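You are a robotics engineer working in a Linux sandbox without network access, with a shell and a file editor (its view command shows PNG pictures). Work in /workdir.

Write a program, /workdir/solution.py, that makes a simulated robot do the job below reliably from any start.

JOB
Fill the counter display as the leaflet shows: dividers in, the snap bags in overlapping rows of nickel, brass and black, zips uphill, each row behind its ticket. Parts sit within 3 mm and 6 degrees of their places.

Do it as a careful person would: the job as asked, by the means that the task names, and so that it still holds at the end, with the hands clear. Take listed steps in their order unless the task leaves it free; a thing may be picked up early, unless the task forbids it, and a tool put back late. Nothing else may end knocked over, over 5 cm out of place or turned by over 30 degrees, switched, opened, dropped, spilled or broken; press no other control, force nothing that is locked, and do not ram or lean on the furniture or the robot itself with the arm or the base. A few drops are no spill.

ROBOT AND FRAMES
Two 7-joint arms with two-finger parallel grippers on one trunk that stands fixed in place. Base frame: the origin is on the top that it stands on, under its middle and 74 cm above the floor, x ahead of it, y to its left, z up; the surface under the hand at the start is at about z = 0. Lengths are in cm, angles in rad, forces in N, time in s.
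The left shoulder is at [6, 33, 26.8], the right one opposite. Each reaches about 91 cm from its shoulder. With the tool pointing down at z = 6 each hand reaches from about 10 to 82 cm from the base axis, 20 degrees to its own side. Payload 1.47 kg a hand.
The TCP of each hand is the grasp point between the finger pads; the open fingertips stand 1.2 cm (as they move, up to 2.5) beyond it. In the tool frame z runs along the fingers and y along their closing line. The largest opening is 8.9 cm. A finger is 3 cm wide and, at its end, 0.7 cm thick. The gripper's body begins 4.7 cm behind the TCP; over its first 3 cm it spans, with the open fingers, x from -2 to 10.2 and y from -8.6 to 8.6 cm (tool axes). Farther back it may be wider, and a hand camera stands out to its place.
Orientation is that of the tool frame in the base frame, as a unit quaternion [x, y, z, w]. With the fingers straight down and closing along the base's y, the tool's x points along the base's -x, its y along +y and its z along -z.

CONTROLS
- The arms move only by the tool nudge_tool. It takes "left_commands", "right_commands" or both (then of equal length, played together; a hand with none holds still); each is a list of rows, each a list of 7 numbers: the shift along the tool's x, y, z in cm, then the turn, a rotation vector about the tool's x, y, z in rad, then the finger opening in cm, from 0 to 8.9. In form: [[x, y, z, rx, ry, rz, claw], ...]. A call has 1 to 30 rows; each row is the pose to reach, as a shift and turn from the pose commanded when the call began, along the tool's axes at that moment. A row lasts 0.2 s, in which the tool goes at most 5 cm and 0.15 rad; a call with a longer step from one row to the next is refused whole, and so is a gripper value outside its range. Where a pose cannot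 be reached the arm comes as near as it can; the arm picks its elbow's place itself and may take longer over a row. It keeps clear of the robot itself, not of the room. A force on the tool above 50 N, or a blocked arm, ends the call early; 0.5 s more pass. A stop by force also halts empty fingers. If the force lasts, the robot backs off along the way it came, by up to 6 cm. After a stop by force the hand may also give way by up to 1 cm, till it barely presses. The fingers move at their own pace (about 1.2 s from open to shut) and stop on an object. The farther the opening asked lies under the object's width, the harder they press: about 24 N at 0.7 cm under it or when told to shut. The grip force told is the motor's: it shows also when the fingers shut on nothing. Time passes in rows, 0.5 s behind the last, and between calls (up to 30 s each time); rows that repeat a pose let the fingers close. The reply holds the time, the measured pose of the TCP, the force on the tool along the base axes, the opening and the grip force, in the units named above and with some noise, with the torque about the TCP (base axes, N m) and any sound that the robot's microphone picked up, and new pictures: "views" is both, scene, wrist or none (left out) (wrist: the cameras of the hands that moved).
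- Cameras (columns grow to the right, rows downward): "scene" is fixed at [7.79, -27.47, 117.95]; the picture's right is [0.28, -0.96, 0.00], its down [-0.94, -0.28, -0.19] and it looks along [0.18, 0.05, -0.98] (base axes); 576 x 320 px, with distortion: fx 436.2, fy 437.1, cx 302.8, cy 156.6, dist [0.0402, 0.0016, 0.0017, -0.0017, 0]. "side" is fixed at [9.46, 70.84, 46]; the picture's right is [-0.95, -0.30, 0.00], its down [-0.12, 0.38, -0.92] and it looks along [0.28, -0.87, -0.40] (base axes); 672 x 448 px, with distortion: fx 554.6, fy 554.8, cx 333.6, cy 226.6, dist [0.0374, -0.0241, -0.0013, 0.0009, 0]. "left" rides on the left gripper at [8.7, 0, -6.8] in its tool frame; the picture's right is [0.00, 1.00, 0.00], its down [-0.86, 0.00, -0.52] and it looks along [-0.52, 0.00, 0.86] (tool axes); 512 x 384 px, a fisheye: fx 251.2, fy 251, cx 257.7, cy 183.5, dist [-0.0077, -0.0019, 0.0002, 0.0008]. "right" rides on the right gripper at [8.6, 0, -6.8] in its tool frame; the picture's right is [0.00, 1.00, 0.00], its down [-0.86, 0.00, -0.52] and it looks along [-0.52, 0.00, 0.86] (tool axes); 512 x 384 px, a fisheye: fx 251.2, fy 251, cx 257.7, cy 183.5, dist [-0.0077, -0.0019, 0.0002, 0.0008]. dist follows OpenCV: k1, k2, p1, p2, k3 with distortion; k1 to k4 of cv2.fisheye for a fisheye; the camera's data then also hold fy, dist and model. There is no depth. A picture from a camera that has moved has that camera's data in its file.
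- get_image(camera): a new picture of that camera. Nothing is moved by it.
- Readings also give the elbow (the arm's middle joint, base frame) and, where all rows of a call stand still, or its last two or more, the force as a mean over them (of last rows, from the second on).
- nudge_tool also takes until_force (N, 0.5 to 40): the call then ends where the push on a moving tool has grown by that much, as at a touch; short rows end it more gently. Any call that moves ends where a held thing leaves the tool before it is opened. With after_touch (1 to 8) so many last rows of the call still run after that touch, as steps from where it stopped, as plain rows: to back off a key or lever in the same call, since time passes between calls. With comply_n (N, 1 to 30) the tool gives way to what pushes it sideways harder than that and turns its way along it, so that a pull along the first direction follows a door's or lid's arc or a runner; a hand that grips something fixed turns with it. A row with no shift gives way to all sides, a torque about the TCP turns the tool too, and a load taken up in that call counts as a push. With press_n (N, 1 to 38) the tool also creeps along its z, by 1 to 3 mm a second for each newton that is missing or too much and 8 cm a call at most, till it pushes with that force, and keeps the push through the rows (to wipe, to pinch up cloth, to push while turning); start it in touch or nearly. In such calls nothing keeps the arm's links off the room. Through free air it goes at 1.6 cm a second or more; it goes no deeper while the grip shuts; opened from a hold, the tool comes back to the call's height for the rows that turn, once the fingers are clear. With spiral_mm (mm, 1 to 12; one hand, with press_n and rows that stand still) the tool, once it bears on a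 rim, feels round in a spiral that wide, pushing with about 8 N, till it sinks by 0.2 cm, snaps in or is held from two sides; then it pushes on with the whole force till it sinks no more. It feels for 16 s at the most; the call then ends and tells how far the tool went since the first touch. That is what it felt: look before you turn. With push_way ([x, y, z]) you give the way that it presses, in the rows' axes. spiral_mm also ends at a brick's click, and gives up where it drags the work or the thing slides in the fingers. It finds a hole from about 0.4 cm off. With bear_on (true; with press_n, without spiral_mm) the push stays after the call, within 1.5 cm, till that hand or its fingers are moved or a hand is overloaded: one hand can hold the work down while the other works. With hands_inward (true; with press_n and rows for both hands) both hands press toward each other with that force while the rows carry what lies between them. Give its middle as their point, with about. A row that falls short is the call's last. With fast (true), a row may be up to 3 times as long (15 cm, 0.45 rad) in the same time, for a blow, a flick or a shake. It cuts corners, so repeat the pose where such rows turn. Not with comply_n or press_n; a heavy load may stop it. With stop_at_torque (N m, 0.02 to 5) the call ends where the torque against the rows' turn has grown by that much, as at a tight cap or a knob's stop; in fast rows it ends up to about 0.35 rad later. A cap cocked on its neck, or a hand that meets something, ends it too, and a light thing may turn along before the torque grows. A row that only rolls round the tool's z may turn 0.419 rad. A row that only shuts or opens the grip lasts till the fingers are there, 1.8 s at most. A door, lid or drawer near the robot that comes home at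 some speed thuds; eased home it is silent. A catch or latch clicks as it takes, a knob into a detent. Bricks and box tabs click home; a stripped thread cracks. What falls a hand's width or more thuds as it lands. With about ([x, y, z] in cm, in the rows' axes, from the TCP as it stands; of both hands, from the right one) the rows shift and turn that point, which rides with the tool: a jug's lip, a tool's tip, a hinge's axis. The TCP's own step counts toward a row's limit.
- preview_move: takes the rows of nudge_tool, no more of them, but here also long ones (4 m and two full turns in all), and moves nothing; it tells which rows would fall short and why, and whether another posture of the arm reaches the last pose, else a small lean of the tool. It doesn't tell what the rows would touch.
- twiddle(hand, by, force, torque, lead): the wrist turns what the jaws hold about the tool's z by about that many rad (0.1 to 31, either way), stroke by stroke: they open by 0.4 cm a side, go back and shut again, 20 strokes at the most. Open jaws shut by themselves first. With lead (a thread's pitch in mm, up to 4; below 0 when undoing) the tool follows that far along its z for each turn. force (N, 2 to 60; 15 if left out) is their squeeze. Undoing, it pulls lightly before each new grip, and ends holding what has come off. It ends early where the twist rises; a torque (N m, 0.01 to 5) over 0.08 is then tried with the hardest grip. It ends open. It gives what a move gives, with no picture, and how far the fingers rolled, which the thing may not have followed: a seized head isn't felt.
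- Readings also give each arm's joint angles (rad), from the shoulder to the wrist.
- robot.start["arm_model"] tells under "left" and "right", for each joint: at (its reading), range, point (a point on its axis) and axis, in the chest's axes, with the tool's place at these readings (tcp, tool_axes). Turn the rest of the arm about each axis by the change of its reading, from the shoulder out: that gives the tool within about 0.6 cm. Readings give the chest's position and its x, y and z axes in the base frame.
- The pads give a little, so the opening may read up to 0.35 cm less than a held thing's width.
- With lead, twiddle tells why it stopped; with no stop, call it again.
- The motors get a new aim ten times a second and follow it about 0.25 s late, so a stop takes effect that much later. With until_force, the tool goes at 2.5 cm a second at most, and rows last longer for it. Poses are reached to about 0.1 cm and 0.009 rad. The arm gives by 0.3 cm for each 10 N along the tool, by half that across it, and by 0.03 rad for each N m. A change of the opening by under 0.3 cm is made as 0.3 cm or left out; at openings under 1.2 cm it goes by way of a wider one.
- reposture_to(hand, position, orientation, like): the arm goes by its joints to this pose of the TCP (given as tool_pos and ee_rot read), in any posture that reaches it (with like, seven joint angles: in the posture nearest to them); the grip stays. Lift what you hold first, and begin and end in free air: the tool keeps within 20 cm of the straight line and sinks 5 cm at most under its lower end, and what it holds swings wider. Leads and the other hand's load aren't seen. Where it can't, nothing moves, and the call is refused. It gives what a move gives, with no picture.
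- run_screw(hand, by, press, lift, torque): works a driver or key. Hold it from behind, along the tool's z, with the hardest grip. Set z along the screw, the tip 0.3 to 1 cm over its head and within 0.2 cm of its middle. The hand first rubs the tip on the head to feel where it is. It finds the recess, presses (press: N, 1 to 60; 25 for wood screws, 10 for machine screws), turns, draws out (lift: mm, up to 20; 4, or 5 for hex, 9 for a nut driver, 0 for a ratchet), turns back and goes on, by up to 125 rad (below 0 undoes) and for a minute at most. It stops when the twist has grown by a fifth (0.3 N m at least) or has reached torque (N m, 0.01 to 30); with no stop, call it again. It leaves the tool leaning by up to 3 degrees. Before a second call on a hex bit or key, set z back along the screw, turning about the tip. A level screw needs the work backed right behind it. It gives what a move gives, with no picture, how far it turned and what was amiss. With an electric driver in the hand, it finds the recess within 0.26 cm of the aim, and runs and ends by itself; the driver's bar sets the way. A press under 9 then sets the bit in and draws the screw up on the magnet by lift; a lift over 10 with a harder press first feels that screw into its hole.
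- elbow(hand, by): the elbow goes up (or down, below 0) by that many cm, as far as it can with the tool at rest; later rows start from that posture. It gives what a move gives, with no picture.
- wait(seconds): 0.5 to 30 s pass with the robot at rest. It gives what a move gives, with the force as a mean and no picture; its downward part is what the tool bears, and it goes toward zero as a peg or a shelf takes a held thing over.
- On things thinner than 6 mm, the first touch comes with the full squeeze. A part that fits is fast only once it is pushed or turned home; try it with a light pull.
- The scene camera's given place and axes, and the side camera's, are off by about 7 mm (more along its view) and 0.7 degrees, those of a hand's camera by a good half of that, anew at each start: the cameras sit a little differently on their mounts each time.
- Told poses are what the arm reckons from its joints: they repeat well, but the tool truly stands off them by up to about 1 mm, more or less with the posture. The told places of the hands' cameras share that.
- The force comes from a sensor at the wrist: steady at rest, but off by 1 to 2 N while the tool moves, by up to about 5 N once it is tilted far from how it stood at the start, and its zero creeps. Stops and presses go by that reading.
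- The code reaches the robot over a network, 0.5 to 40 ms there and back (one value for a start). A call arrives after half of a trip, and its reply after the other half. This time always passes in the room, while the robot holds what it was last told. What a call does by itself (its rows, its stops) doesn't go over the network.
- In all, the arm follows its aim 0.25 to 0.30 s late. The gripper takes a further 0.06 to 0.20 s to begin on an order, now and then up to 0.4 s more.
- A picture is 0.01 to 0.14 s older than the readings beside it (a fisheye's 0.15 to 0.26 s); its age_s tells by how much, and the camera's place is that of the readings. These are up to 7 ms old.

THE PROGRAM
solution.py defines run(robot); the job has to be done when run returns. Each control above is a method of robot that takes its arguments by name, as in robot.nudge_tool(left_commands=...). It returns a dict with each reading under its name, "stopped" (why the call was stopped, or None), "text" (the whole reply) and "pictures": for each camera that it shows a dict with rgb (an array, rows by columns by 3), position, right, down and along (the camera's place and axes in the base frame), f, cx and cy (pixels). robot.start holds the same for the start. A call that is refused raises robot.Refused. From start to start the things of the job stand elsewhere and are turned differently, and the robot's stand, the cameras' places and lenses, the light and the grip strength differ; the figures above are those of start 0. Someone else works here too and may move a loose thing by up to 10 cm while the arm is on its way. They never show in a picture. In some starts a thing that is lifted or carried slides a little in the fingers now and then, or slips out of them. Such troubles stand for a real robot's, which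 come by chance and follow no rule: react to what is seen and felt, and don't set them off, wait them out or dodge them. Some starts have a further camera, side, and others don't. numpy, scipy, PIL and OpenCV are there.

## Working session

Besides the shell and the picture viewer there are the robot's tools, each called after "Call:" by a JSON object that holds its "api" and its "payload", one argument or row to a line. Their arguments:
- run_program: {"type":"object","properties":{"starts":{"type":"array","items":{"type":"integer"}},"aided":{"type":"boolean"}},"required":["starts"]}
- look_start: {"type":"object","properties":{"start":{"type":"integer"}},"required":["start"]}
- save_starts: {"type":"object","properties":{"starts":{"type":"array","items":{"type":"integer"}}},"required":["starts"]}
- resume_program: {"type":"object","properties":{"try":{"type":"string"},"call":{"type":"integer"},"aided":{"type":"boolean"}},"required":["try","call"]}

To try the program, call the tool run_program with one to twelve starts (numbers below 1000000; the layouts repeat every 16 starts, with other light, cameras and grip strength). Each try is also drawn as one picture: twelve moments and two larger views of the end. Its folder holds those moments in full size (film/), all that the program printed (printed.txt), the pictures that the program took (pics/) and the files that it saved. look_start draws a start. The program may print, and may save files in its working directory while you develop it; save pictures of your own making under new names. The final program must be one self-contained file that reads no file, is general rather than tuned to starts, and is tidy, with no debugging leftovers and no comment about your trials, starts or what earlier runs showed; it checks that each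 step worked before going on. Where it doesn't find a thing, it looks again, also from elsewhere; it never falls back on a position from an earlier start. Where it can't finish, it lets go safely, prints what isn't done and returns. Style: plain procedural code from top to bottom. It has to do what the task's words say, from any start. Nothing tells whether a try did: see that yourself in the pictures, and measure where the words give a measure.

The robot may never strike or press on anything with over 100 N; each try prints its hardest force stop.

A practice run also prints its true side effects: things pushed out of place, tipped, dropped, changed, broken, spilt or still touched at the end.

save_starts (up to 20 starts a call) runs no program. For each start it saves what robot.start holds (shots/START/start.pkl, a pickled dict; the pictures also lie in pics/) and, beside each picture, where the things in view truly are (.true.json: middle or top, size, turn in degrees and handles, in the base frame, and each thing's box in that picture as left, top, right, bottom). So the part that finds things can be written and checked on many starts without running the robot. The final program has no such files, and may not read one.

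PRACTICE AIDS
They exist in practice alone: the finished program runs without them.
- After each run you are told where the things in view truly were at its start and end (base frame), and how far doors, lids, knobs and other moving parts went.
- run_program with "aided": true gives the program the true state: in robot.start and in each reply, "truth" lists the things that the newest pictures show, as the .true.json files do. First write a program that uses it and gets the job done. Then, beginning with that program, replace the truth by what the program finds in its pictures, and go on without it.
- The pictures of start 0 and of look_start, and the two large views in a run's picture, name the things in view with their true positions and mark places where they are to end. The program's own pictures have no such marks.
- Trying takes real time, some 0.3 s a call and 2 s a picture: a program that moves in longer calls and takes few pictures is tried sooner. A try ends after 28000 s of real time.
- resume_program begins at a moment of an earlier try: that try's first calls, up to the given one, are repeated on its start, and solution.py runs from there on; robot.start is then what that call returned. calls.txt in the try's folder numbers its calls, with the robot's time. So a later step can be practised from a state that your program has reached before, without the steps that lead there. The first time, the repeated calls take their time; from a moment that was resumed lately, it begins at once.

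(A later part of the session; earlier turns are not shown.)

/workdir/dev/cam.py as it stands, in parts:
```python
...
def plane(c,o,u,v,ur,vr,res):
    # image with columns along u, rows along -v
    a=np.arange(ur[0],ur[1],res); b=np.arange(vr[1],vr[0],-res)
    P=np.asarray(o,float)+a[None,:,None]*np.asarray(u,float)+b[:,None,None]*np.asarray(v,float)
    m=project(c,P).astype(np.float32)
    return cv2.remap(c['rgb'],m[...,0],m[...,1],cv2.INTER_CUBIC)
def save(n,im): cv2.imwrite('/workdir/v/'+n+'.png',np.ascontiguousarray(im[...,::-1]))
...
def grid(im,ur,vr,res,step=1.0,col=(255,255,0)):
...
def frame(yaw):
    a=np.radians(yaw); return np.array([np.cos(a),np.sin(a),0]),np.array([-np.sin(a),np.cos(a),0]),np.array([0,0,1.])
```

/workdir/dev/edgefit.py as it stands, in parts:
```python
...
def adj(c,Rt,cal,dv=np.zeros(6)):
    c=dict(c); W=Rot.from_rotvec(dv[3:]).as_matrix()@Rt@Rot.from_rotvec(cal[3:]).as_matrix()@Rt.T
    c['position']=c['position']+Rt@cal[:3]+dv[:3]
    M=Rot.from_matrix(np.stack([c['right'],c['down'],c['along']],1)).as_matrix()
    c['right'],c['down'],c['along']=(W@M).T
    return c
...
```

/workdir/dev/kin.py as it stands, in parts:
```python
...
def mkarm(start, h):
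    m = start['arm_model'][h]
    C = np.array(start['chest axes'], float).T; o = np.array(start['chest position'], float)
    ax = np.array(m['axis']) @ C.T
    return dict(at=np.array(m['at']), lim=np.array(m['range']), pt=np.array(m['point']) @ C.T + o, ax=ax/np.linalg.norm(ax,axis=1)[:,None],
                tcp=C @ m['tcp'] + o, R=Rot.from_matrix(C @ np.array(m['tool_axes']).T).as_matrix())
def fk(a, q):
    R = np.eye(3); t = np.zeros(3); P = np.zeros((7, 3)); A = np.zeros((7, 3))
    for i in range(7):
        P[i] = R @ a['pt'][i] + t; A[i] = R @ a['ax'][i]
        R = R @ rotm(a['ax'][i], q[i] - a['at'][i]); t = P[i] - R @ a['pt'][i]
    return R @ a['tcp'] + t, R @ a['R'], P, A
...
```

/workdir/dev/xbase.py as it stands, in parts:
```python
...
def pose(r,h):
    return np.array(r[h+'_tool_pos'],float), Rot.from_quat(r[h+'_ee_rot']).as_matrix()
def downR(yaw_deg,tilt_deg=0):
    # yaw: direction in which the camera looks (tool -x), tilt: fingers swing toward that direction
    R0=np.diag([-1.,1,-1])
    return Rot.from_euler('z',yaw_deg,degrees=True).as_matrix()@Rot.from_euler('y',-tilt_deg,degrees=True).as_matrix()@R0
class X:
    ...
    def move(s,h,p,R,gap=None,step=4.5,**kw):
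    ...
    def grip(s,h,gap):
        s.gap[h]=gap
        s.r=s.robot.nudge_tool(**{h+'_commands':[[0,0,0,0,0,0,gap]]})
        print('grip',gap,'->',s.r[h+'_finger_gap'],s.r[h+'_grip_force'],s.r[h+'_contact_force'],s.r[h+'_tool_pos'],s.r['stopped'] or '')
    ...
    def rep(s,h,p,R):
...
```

View /workdir/v/a.png

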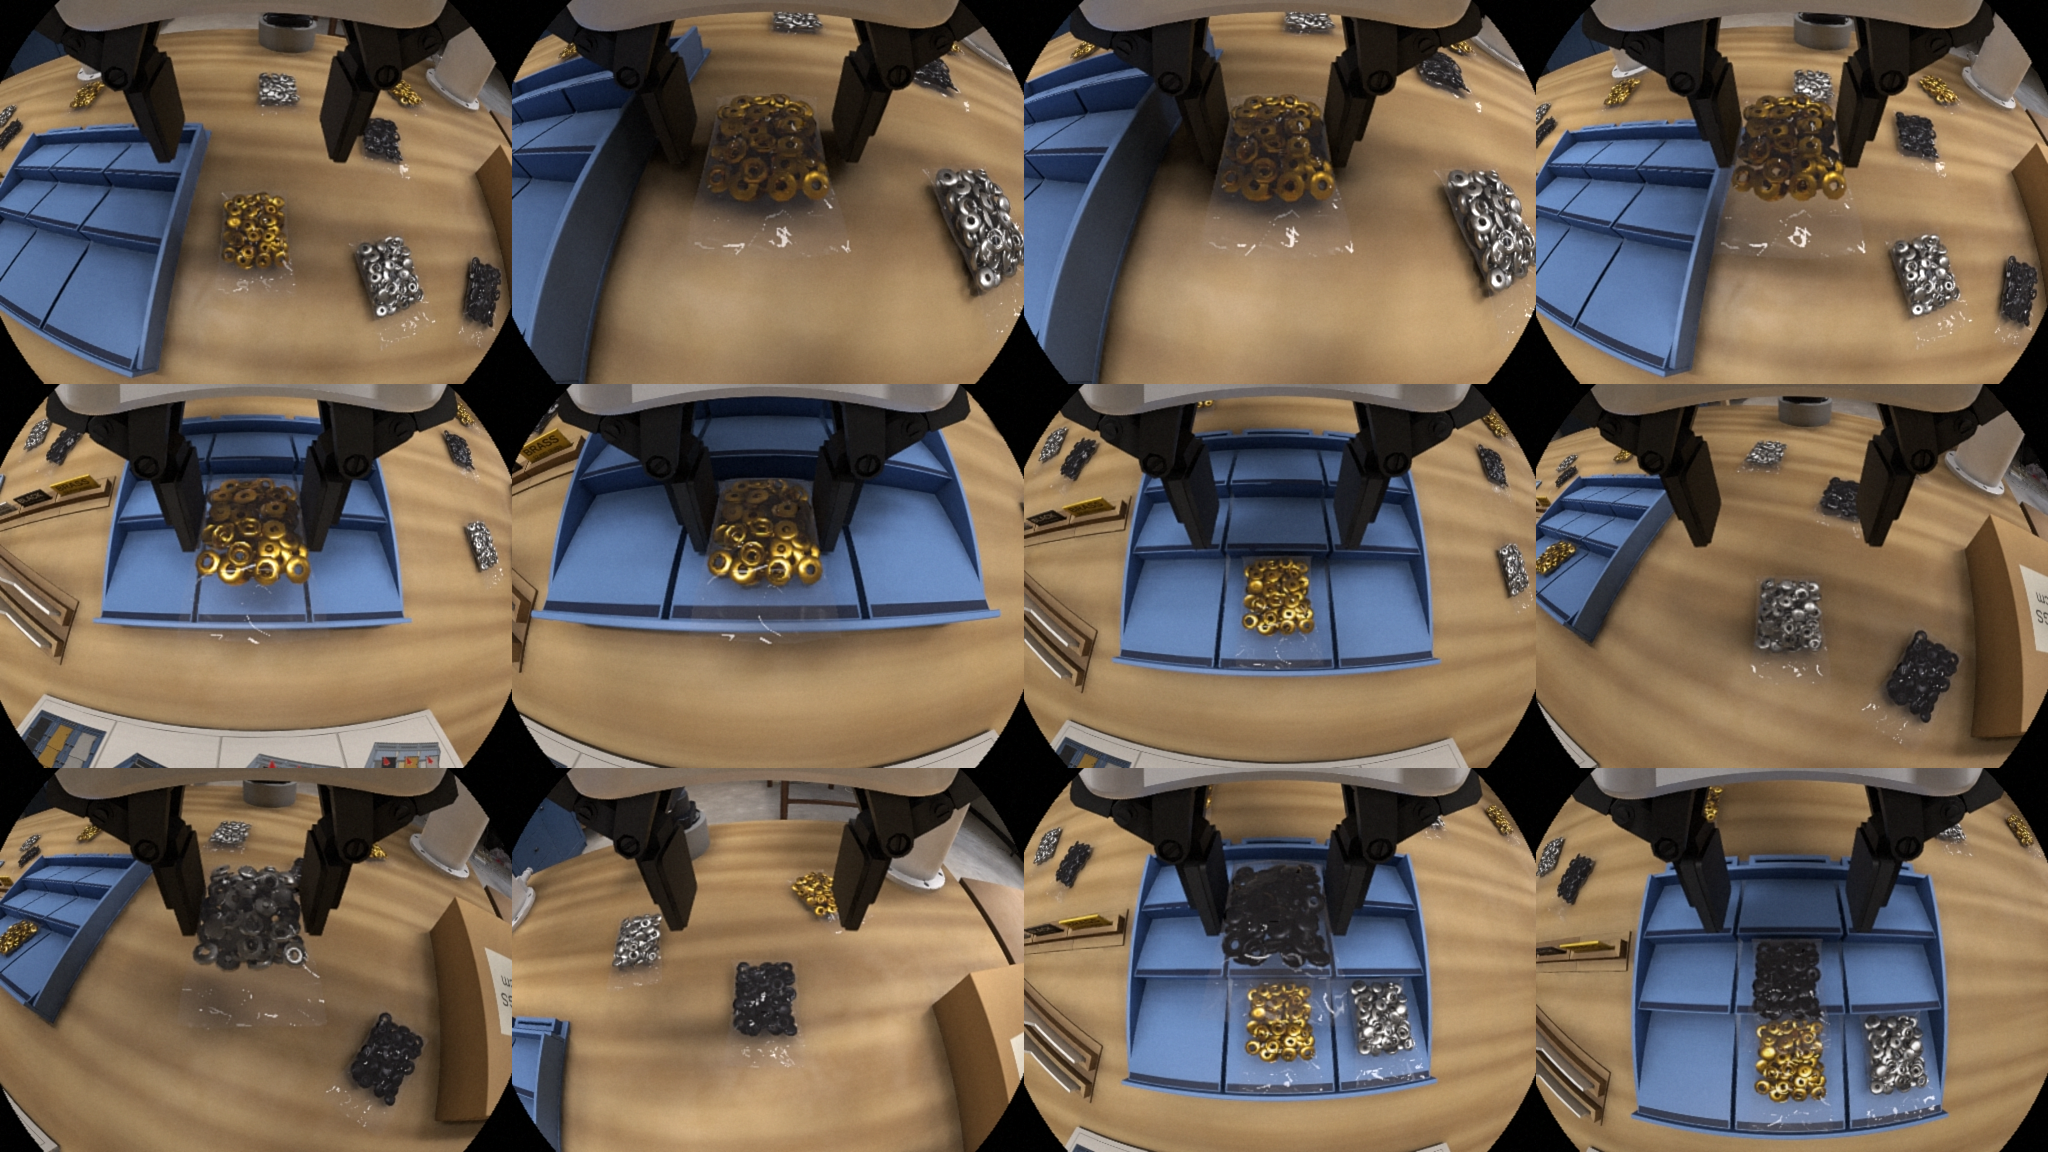

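```bash
cd /workdir
cd dev; cat > t2.py <<'E'
from edgefit import *
import pickle
s=pickle.load(open('../shots/0/start.pkl','rb')); P=s['pictures']
u,v,w=frame(-98); o=np.array([58.6,-11,0])
ims=[]
def G(c,o,a,b,ur,vr,res=0.05,st=2): return grid(plane(c,o,a,b,ur,vr,res),ur,vr,res,st)
ims.append(G(P['side'],o-21*u,v,w,(-14,14),(-2,30)))
def tri(obs):
    A=np.zeros((3,3)); b=np.zeros(3)
    for c,px in obs:
        c=P[c]; x=np.array([(px[0]-c['cx'])/c['f'],(px[1]-c['cy'])/c['fy']]); x=x/(1+c['dist'][0]*(x@x))
        d=x[0]*c['right']+x[1]*c['down']+c['along']; d/=np.linalg.norm(d); M=np.eye(3)-np.outer(d,d); A+=M; b+=M@c['position']
    return np.linalg.solve(A,b).round(1)
print('box',tri([('scene',(464/3,155/3)),('side',(457/3,1060/3))]),tri([('scene',(392/3,340/3)),('side',(927/3,1162/3))]),tri([('scene',(330/3,99/3)),('side',(222/3,1290/3))]))
L=pickle.load(open('../runs/005_start8/log.pkl','rb')); cal=pickle.load(open('fit8.pkl','rb'))[0]
r=L[0][2]; tp,Rt=r['pose']; c=adj(r['pictures']['right'],Rt,cal); c['rgb']=(255*(c['rgb']/255.)**0.5).astype(np.uint8)
ims.append(G(c,tp+1.5*Rt[:,0],Rt[:,1],Rt[:,2],(-9,9),(-8,4),0.025,1))
s=pickle.load(open('../shots/3/start.pkl','rb'))['pictures']['side']
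ims.append(G(s,[0,0,0],[1,0,0],w,(-20,20),(-2,40),0.07,4))
save('a',np.hstack([np.pad(i,((0,640-i.shape[0]),(0,0),(0,0))) for i in ims]))
E
python3 t2.py
```

```text
box [45.5 25.8  6.2] [26.8 25.7  6. ] [46.3 38.6  6.5]
```

View /workdir/v/a.png

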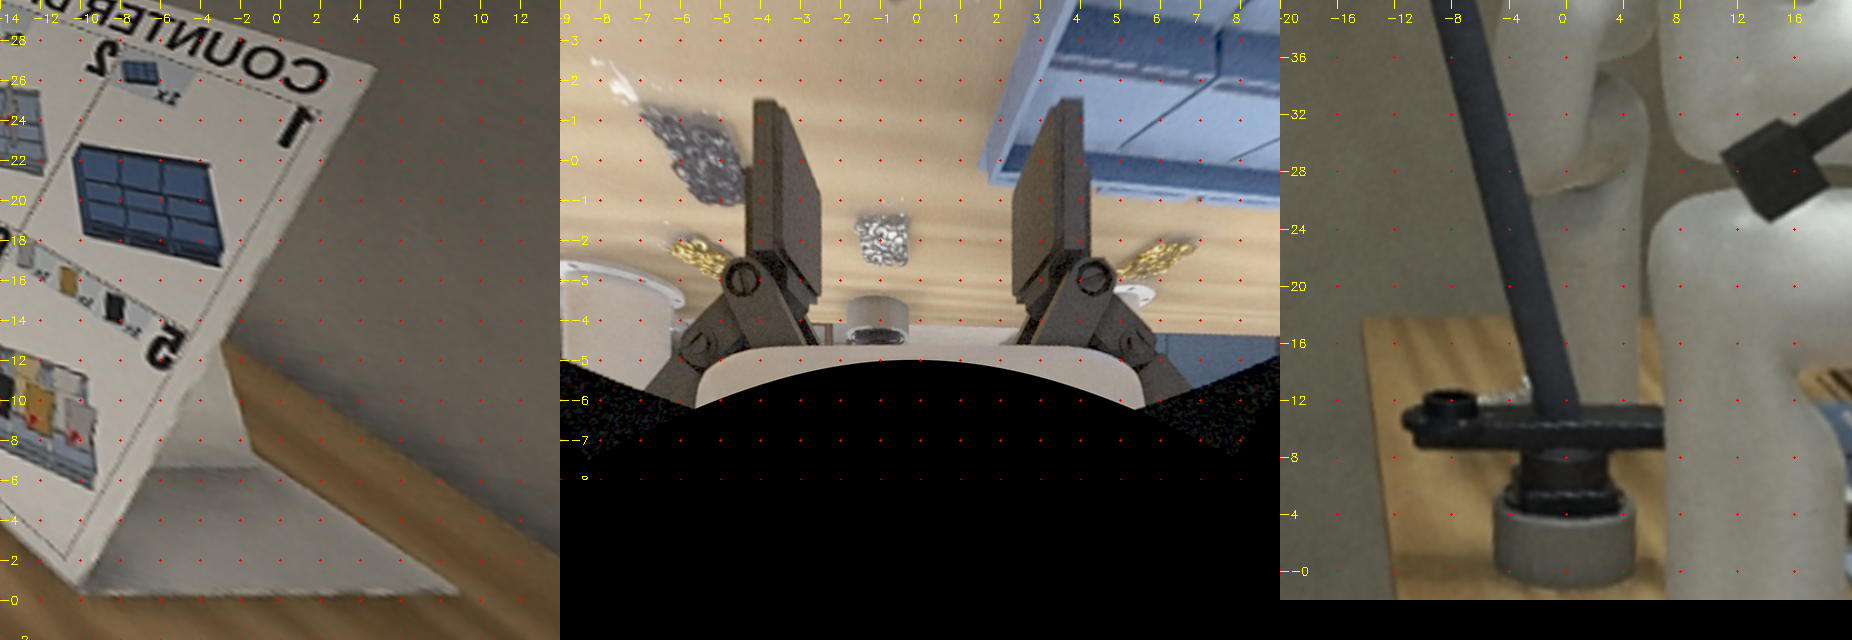

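```bash
cd /workdir
cd dev; cat > e4.py <<'E'
def run(robot):
    x=X(robot); h='right'
    x.move('left',[30,45,33],downR(0))
    p=np.array([18.,-15,8]); R=downR(180)
    x.rep(h,p,R); x.grip(h,0)
    def n(d,rows=1,**k):
        nonlocal p
        d=np.array(d,float)
        x.r=robot.nudge_tool(right_commands=[[*map(float,R.T@d*(i+1)/rows),0,0,0,0] for i in range(rows)],**k); p=p+d
        p1,R1=pose(x.r,h); print(d,rows,np.round(p1-p,2),np.round(Rot.from_matrix(R1@R.T).as_rotvec(),3),x.r['right_contact_force'],x.r['right_joint angles'],x.r['stopped'] or '')
    for i in range(3): n([0,0,0])
    for i in range(5): n([0,0,-0.3])
    for i in range(6): n([0,0.03,0])
    for i in range(3): n([0,-0.03,0])
    for i in range(2): n([0,0,-1],10)
    x.r=robot.wait(seconds=2); print(pose(x.r,h)[0]-p)
    n([0,0,-3],25,until_force=4); print(x.r['text']); 
    print(robot.preview_move(right_commands=[[0,0,-5,0,0,0,0],[-10,10,-3,0,0,0,0],[-12,15,-3,0,0,0,0]]))
    print(robot.preview_move(right_commands=[[0,0,-5,0,0,0,0],[-2,-13,-1,0,0,0,0]]))
    print(robot.preview_move(right_commands=[[0,0,-5,0,0,0,0]]))
    x.move(h,[18,-15,12],R); x.grip(h,5.0); x.move(h,[18,-15,3.3],R); x.move(h,[18,-15,1],R,step=0.12,until_force=4)
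    x.move(h,[18,-15,12],R); x.grip(h,8.9); x.move(h,[18,-15,2.3],R); x.move(h,[18,-15,0],R,step=0.12,until_force=4)
    x.move(h,[18,-15,12],R)
E
cat xbase.py kin.py e4.py > ../solution.py
```

```text
(no output)
```

Call:
{"api": "run_program", "payload": {
  "starts": [8]
}}

```text
start 8: the program ran to its end; ended at 48 s after 36 calls; force stops 0; side effects: none; picture: runs/006_start8/film.png
truly, at the start (base frame, cm): counter display middle [36.7, -20.9, 2.3], turned -91.0 degrees; nickel snap bag middle [18.3, -1.3, 0.9], turned -85.0 degrees; nickel snap bag middle [40.8, 8.6, 0.9], turned -74.0 degrees; nickel snap bag middle [18.6, -57.1, 0.9], turned -85.0 degrees; brass snap bag middle [14.1, 18.1, 0.9], turned -65.0 degrees; brass snap bag middle [37.5, -2.7, 0.9], turned -85.0 degrees; brass snap bag middle [17.8, -30.7, 0.9], turned -91.0 degrees; black snap bag middle [25.5, 10.3, 0.9], turned -96.0 degrees; black snap bag middle [43.3, 19.3, 0.9], turned -114.0 degrees; black snap bag middle [24.4, -48.3, 0.9], turned -117.0 degrees; row divider middle [43.3, -49.6, 2.7], turned -23.0 degrees; row divider middle [46.7, -51.0, 2.7], turned -23.0 degrees; nickel ticket middle [33.5, -55.8, 2.2], turned -90.0 degrees; brass ticket middle [33.5, -40.2, 2.2], turned -90.0 degrees; black ticket middle [33.5, -48.0, 2.2], turned -90.0 degrees; divider rest middle [45.0, -50.3, 0.8], turned -113.0 degrees
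truly, at the end (base frame, cm): counter display middle [36.7, -20.9, 2.3], turned -91.0 degrees; nickel snap bag middle [18.3, -1.3, 0.9], turned -85.0 degrees; nickel snap bag middle [40.8, 8.6, 0.9], turned -74.0 degrees; nickel snap bag middle [18.6, -57.1, 0.9], turned -85.0 degrees; brass snap bag middle [14.1, 18.1, 0.9], turned -65.0 degrees; brass snap bag middle [37.5, -2.7, 0.9], turned -85.0 degrees; brass snap bag middle [17.8, -30.7, 0.9], turned -91.0 degrees; black snap bag middle [25.5, 10.3, 0.9], turned -96.0 degrees; black snap bag middle [43.3, 19.3, 0.9], turned -114.0 degrees; black snap bag middle [24.4, -48.3, 0.9], turned -117.0 degrees; row divider middle [43.3, -49.6, 2.7], turned -23.0 degrees; row divider middle [46.7, -51.0, 2.7], turned -23.0 degrees; nickel ticket middle [33.5, -55.8, 2.2], turned -90.0 degrees; brass ticket middle [33.5, -40.2, 2.2], turned -90.0 degrees; black ticket middle [33.5, -48.0, 2.2], turned -90.0 degrees; stock carton middle [37.0, 32.0, 3.0], turned -90.0 degrees
 about the tool's z of: [2.094, -4.712]
chest position: [-0.01, -0.0, 26.78]
chest axes: [[1.0, 0.0, 0.0], [0.0, 1.0, 0.0], [0.0, 0.0, 1.0]]
stopped in row 19 (right hand): the force on the tool changed by as much as was asked; the commanded pose now lies on the row's line, as far along as the tool got
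{'stopped': None, 'text': 'right hand would fall short: row 2, 3 (row 2: joint 2, 4 at its end (1 is at the shoulder); short by 8.5 cm and 0.0 rad; no clear posture reaches the last pose from here)', 'right hand would fall short': 'row 2, 3 (row 2: joint 2, 4 at its end (1 is at the shoulder); short by 8.5 cm and 0.0 rad; no clear posture reaches the last pose from here)', 'pictures': {}}
{'stopped': None, 'text': 'every row is in reach', 'every row is in reach': '', 'pictures': {}}
{'stopped': None, 'text': 'every row is in reach', 'every row is in reach': '', 'pictures': {}}
right t 34.9 to [ 18 -15  12] err [-0.09 -0.05 -0.07] rot [ 0.004 -0.002  0.002] F [0.0, 0.5, -0.4] gap 0.0 22.6 q [0.948, -0.85, 0.047, 3.039, 0.044, 0.949, 0.953] 
grip 5.0 -> 5.02 0.0 [0.2, 0.2, 0.0] [17.94, -14.98, 12.01] 
right t 37.6 to [ 18.  -15.    3.3] err [ 0.   -0.03  0.  ] rot [-0.002  0.002 -0.008] F [0.2, 0.4, 0.1] gap 5.02 0.1 q [0.939, -0.44, 0.068, 3.135, 0.066, 0.45, 0.948] 
right t 40.3 to [ 18 -15   1] err [0.07 0.06 1.27] rot [0.    0.    0.002] F [0.2, 0.4, 0.7] gap 5.02 0.0 q [0.939, -0.365, 0.07, 3.135, 0.068, 0.374, 0.939] stopped in row 11 (right hand): the force on the tool changed by as much as was asked; the commanded pose now lies on the row's line, as far along as the tool got
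right t 41.4 to [ 18 -15  12] err [-0.04 -0.09  0.  ] rot [ 0.002 -0.002  0.002] F [-0.1, 0.3, 0.2] gap 5.02 0.0 q [0.927, -0.853, 0.068, 3.037, 0.063, 0.956, 0.935] 
grip 8.9 -> 8.88 0.0 [0.0, 0.3, 0.0] [17.96, -15.09, 11.98] 
right t 44.0 to [ 18.  -15.    2.3] err [-0.08 -0.03  0.  ] rot [-0.004  0.004 -0.006] F [-0.2, 0.1, 0.2] gap 8.88 0.1 q [0.925, -0.372, 0.098, 3.136, 0.098, 0.382, 0.932] 
right t 46.8 to [ 18 -15   0] err [-0.01  0.07  1.19] rot [0.    0.    0.002] F [-0.1, 0.4, 0.5] gap 8.88 0.2 q [0.923, -0.29, 0.099, 3.133, 0.096, 0.298, 0.925] stopped in row 12 (right hand): the force on the tool changed by as much as was asked; the commanded pose now lies on the row's line, as far along as the tool got
right t 48.0 to [ 18 -15  12] err [-0.04 -0.12  0.02] rot [ 0.004 -0.002  0.002] F [-0.1, 0.5, -0.2] gap 8.88 0.1 q [0.908, -0.857, 0.091, 3.037, 0.084, 0.956, 0.918]
```

```bash
cd /workdir; cut -c1-420 runs/006_start8/printed.txt | grep -v '^left_\|^chest'
```

```text
left t 3.8 to [30 45 33] err [ 0.07 -0.07  0.02] rot [ 0.    -0.002  0.   ] F [0.1, 0.3, 0.1] gap 8.88 0.1 q [0.789, -1.11, -0.656, 2.302, -0.597, 1.801, -2.838] 
right rep dt 3.0 real 3.3 [ 18. -15.   8.] err [-0.05  0.03 -0.03] [-0.002 -0.006  0.   ] dq [-0.02  0.    0.04  0.    0.03 -0.   -0.01] q [ 1.  -0.7  0.   3.1  0.   0.7  1. ] 
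grip 0 -> 0.0 22.7 [0.0, -0.1, 0.1] [17.96, -14.96, 7.96] 
[0. 0. 0.] 1 [-0.04  0.04 -0.04] [-0.    -0.002  0.002] [0.0, 0.0, 0.2] [0.963, -0.702, 0.031, 3.098, 0.03, 0.744, 0.963] 
[0. 0. 0.] 1 [-0.04  0.04 -0.04] [-0.    -0.002  0.002] [0.0, 0.0, 0.0] [0.963, -0.702, 0.031, 3.098, 0.03, 0.744, 0.963] 
[0. 0. 0.] 1 [-0.04  0.04 -0.04] [-0.    -0.002  0.002] [-0.1, 0.1, 0.1] [0.963, -0.702, 0.031, 3.098, 0.03, 0.744, 0.963] 
[ 0.   0.  -0.3] 1 [-0.04  0.01  0.05] [0.    0.    0.002] [-0.3, 0.2, 0.3] [0.963, -0.691, 0.033, 3.101, 0.03, 0.731, 0.963] 
[ 0.   0.  -0.3] 1 [-0.04  0.02  0.02] [-0.    -0.002  0.002] [-0.1, 0.0, 0.4] [0.962, -0.679, 0.033, 3.107, 0.031, 0.712, 0.963] 
[ 0.   0.  -0.3] 1 [-0.03  0.02 -0.02] [0.    0.    0.002] [0.0, 0.0, 0.0] [0.962, -0.661, 0.033, 3.108, 0.031, 0.693, 0.963] 
[ 0.   0.  -0.3] 1 [-0.02  0.05 -0.  ] [0.    0.    0.002] [0.0, 0.1, 0.0] [0.962, -0.644, 0.035, 3.112, 0.033, 0.674, 0.963] 
[ 0.   0.  -0.3] 1 [-0.01  0.06 -0.04] [0.    0.    0.002] [-0.1, -0.1, 0.1] [0.962, -0.628, 0.035, 3.115, 0.033, 0.654, 0.962] 
[0.   0.03 0.  ] 1 [-0.01  0.03 -0.03] [ 0.002 -0.002  0.002] [-0.2, 0.1, 0.1] [0.962, -0.628, 0.035, 3.115, 0.033, 0.654, 0.962] 
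[0.   0.03 0.  ] 1 [-0.01  0.   -0.03] [-0.    -0.002  0.002] [-0.3, 0.1, 0.2] [0.962, -0.628, 0.035, 3.115, 0.033, 0.654, 0.962] 
[0.   0.03 0.  ] 1 [-0.01 -0.03 -0.03] [-0.    -0.002  0.002] [-0.1, 0.1, 0.1] [0.962, -0.628, 0.035, 3.115, 0.033, 0.654, 0.962] 
[0.   0.03 0.  ] 1 [ 0.05 -0.01 -0.  ] [-0.    -0.002  0.002] [-0.1, 0.0, -0.1] [0.962, -0.623, 0.035, 3.112, 0.033, 0.651, 0.962] 
[0.   0.03 0.  ] 1 [ 0.04 -0.04 -0.01] [-0.    -0.002  0.002] [0.0, 0.1, -0.2] [0.962, -0.623, 0.035, 3.112, 0.033, 0.651, 0.962] 
[0.   0.03 0.  ] 1 [-0.04  0.02 -0.03] [-0.    -0.002  0.002] [-0.3, 0.0, 0.1] [0.965, -0.621, 0.037, 3.112, 0.035, 0.651, 0.965] 
[ 0.   -0.03  0.  ] 1 [-0.04  0.05 -0.03] [-0.    -0.002  0.002] [0.0, 0.1, 0.0] [0.965, -0.621, 0.037, 3.112, 0.035, 0.651, 0.965] 
[ 0.   -0.03  0.  ] 1 [ 0.05 -0.02 -0.03] [-0.    -0.002  0.002] [-0.3, 0.2, 0.0] [0.962, -0.621, 0.035, 3.112, 0.033, 0.651, 0.962] 
[ 0.   -0.03  0.  ] 1 [ 0.05  0.01 -0.04] [-0.    -0.002  0.002] [-0.1, 0.0, 0.1] [0.962, -0.623, 0.035, 3.112, 0.033, 0.651, 0.962] 
[ 0.  0. -1.] 10 [ 0.02 -0.03 -0.06] [0.    0.    0.002] [-0.3, 0.2, 0.2] [0.96, -0.567, 0.037, 3.122, 0.035, 0.588, 0.962] 
[ 0.  0. -1.] 10 [ 0.02  0.   -0.01] [0.    0.    0.002] [-0.1, 0.1, 0.0] [0.96, -0.513, 0.038, 3.129, 0.037, 0.525, 0.96] 
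[ 2.00000000e-02  1.77635684e-15 -1.00000000e-02]
[ 0.  0. -3.] 25 [ 0.01 -0.03  0.92] [0.    0.    0.002] [-0.1, 0.0, 0.2] [0.958, -0.377, 0.042, 3.135, 0.042, 0.382, 0.958] stopped in row 19 (right hand): the force on the tool changed by as much as was asked; the commanded pose now lies on the row's line, as far along as the tool got
time_s: 33.8
right_tool_pos: [18.01, -14.94, 2.42]
right_ee_rot: [1.0, 0.001, 0.0, 0.0]
right_contact_force: [-0.1, 0.0, 0.2]
right_torque: [-0.02, 0.01, 0.02]
right_finger_gap: 0.0
right_grip_force: 22.1
right_joint angles: [0.958, -0.377, 0.042, 3.135, 0.042, 0.382, 0.958]
right_elbow: [2.38, -37.73, 56.01]
right joints allow a turn about the tool's z of: [2.094, -4.712]
stopped in row 19 (right hand): the force on the tool changed by as much as was asked; the commanded pose now lies on the row's line, as far along as the tool got
{'stopped': None, 'text': 'right hand would fall short: row 2, 3 (row 2: joint 2, 4 at its end (1 is at the shoulder); short by 8.5 cm and 0.0 rad; no clear posture reaches the last pose from here)', 'right hand would fall short': 'row 2, 3 (row 2: joint 2, 4 at its end (1 is at the shoulder); short by 8.5 cm and 0.0 rad; no clear posture reaches the last pose from here)', 'pictures': {}}
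{'stopped': None, 'text': 'every row is in reach', 'every row is in reach': '', 'pictures': {}}
{'stopped': None, 'text': 'every row is in reach', 'every row is in reach': '', 'pictures': {}}
right t 34.9 to [ 18 -15  12] err [-0.09 -0.05 -0.07] rot [ 0.004 -0.002  0.002] F [0.0, 0.5, -0.4] gap 0.0 22.6 q [0.948, -0.85, 0.047, 3.039, 0.044, 0.949, 0.953] 
grip 5.0 -> 5.02 0.0 [0.2, 0.2, 0.0] [17.94, -14.98, 12.01] 
right t 37.6 to [ 18.  -15.    3.3] err [ 0.   -0.03  0.  ] rot [-0.002  0.002 -0.008] F [0.2, 0.4, 0.1] gap 5.02 0.1 q [0.939, -0.44, 0.068, 3.135, 0.066, 0.45, 0.948] 
right t 40.3 to [ 18 -15   1] err [0.07 0.06 1.27] rot [0.    0.    0.002] F [0.2, 0.4, 0.7] gap 5.02 0.0 q [0.939, -0.365, 0.07, 3.135, 0.068, 0.374, 0.939] stopped in row 11 (right hand): the force on the tool changed by as much as was asked; the commanded pose now lies on the row's line, as far along as the tool got
right t 41.4 to [ 18 -15  12] err [-0.04 -0.09  0.  ] rot [ 0.002 -0.002  0.002] F [-0.1, 0.3, 0.2] gap 5.02 0.0 q [0.927, -0.853, 0.068, 3.037, 0.063, 0.956, 0.935] 
grip 8.9 -> 8.88 0.0 [0.0, 0.3, 0.0] [17.96, -15.09, 11.98] 
right t 44.0 to [ 18.  -15.    2.3] err [-0.08 -0.03  0.  ] rot [-0.004  0.004 -0.006] F [-0.2, 0.1, 0.2] gap 8.88 0.1 q [0.925, -0.372, 0.098, 3.136, 0.098, 0.382, 0.932] 
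right t 46.8 to [ 18 -15   0] err [-0.01  0.07  1.19] rot [0.    0.    0.002] F [-0.1, 0.4, 0.5] gap 8.88 0.2 q [0.923, -0.29, 0.099, 3.133, 0.096, 0.298, 0.925] stopped in row 12 (right hand): the force on the tool changed by as much as was asked; the commanded pose now lies on the row's line, as far along as the tool got
right t 48.0 to [ 18 -15  12] err [-0.04 -0.12  0.02] rot [ 0.004 -0.002  0.002] F [-0.1, 0.5, -0.2] gap 8.88 0.1 q [0.908, -0.857, 0.091, 3.037, 0.084, 0.956, 0.918] 
```

```bash
cd /workdir
cd dev; cat > t3.py <<'E'
exec(open('xbase.py').read()); exec(open('kin.py').read())
s=pickle.load(open('../shots/8/start.pkl','rb')); a=mkarm(s,'right')
np.set_printoptions(precision=2,suppress=True,linewidth=200)
def ik2(p,R,q,free):
    q=q.copy()
    for it in range(80):
        t,R1,P,A=fk(a,q); e=np.r_[(p-t)/30,Rot.from_matrix(R@R1.T).as_rotvec()]
        if np.abs(e).max()<2e-4: return (q+np.pi-0.3*np.array([0,0,0,1,0,0,0]))%(2*np.pi)-np.pi+0.3*np.array([0,0,0,1,0,0,0])
        J=np.r_[np.cross(A,t-P).T/30,A.T][:,free]; d=np.linalg.solve(J.T@J+1e-4*np.eye(6),J.T@e); q[free]+=d*min(1,0.3/np.abs(d).max())
for r in (11.5,15,19,24):
    p=np.array([6+r,-33,3.]); R=downR(180); print('r',r)
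    for q5 in (0,0.8,1.3,1.8,2.3,2.9):
        seen=[]
        for q6 in (0.6,-0.6):
          for q3 in (0,0.8,-0.8):
            q=ik2(p,R,np.array([0,-0.3,q3,2.8,q5,q6,0]),[0,1,2,3,5,6])
            if q is not None and not any(np.abs(q-z).max()<0.05 for z in seen):
                seen.append(q); P=fk(a,q)[2]; m=np.minimum(q-a['lim'][:,0],a['lim'][:,1]-q)[:6].min()
                if m>0 and abs(q[0])<2.2: print('  ',q,'margin %.2f'%m,'elbow',P[3]-[6,-33,0],'wrist',P[5]-[6,-33,0])
E
python3 t3.py
```

```text
r 11.5
   [ 1.35 -0.54 -0.91  3.08  2.3  -0.58 -1.88] margin 0.07 elbow [  1.29 -12.95  53.55] wrist [13.79  7.24 27.69]
   [ 0.55 -0.24 -0.4   2.98  2.9  -0.4  -2.76] margin 0.15 elbow [-0.84 -2.91 56.39] wrist [18.55  2.82 27.69]
r 15
   [ 1.74 -1.13 -1.38  3.06  1.8  -1.14 -1.49] margin 0.10 elbow [  9.36 -24.81  40.31] wrist [14.39  7.57 27.69]
   [ 1.47 -0.45 -1.13  2.96  2.3  -0.55 -1.99] margin 0.20 elbow [  3.67 -11.02  54.19] wrist [18.11  6.93 27.69]
   [ 0.85 -0.14 -0.73  2.86  2.9  -0.4  -2.8 ] margin 0.15 elbow [ 2.49 -2.48 56.34] wrist [22.15  2.55 27.69]
r 19
   [-0.78 -1.09  1.31  3.12  1.3   1.09 -0.76] margin 0.04 elbow [-14.39  21.46  41.57] wrist [13.48  5.23 27.69]
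   [ 1.8  -1.07 -1.46  2.91  1.8  -1.11 -1.6 ] margin 0.25 elbow [ 10.75 -23.63  41.33] wrist [19.21  7.59 27.69]
   [ 1.7  -0.41 -1.42  2.81  2.3  -0.56 -2.08] margin 0.35 elbow [  6.6  -10.23  53.94] wrist [22.71  6.63 27.69]
   [ 1.78 -0.1  -1.68  2.72  2.9  -0.42 -2.83] margin 0.15 elbow [ 5.82 -2.32 55.88] wrist [26.22  2.35 27.69]
   [-1.36  0.1   1.45  2.72  2.9  -0.42 -2.83] margin 0.15 elbow [ 5.82 -2.32 55.88] wrist [26.22  2.36 27.69]
r 24
   [-0.   -0.31 -0.    3.06  0.    0.4  -0.  ] margin 0.10 elbow [-3.99 -0.   56.28] wrist [16.39 -0.01 27.69]
   [-0.75 -0.45  1.    3.01  0.8   0.53 -0.53] margin 0.15 elbow [-4.46 10.17 54.39] wrist [17.43  3.82 27.69]
   [-1.08 -0.99  1.42  2.94  1.3   1.03 -0.85] margin 0.22 elbow [-6.69 23.67 43.55] wrist [18.98  5.71 27.69]
   [ 1.89 -1.08 -1.55  2.73  1.8  -1.13 -1.71] margin 0.43 elbow [ 13.08 -22.77  40.79] wrist [25.07  7.52 27.69]
   [ 1.98 -0.45 -1.73  2.63  2.3  -0.61 -2.16] margin 0.53 elbow [ 10.13 -10.19  52.84] wrist [28.24  6.3  27.69]
```

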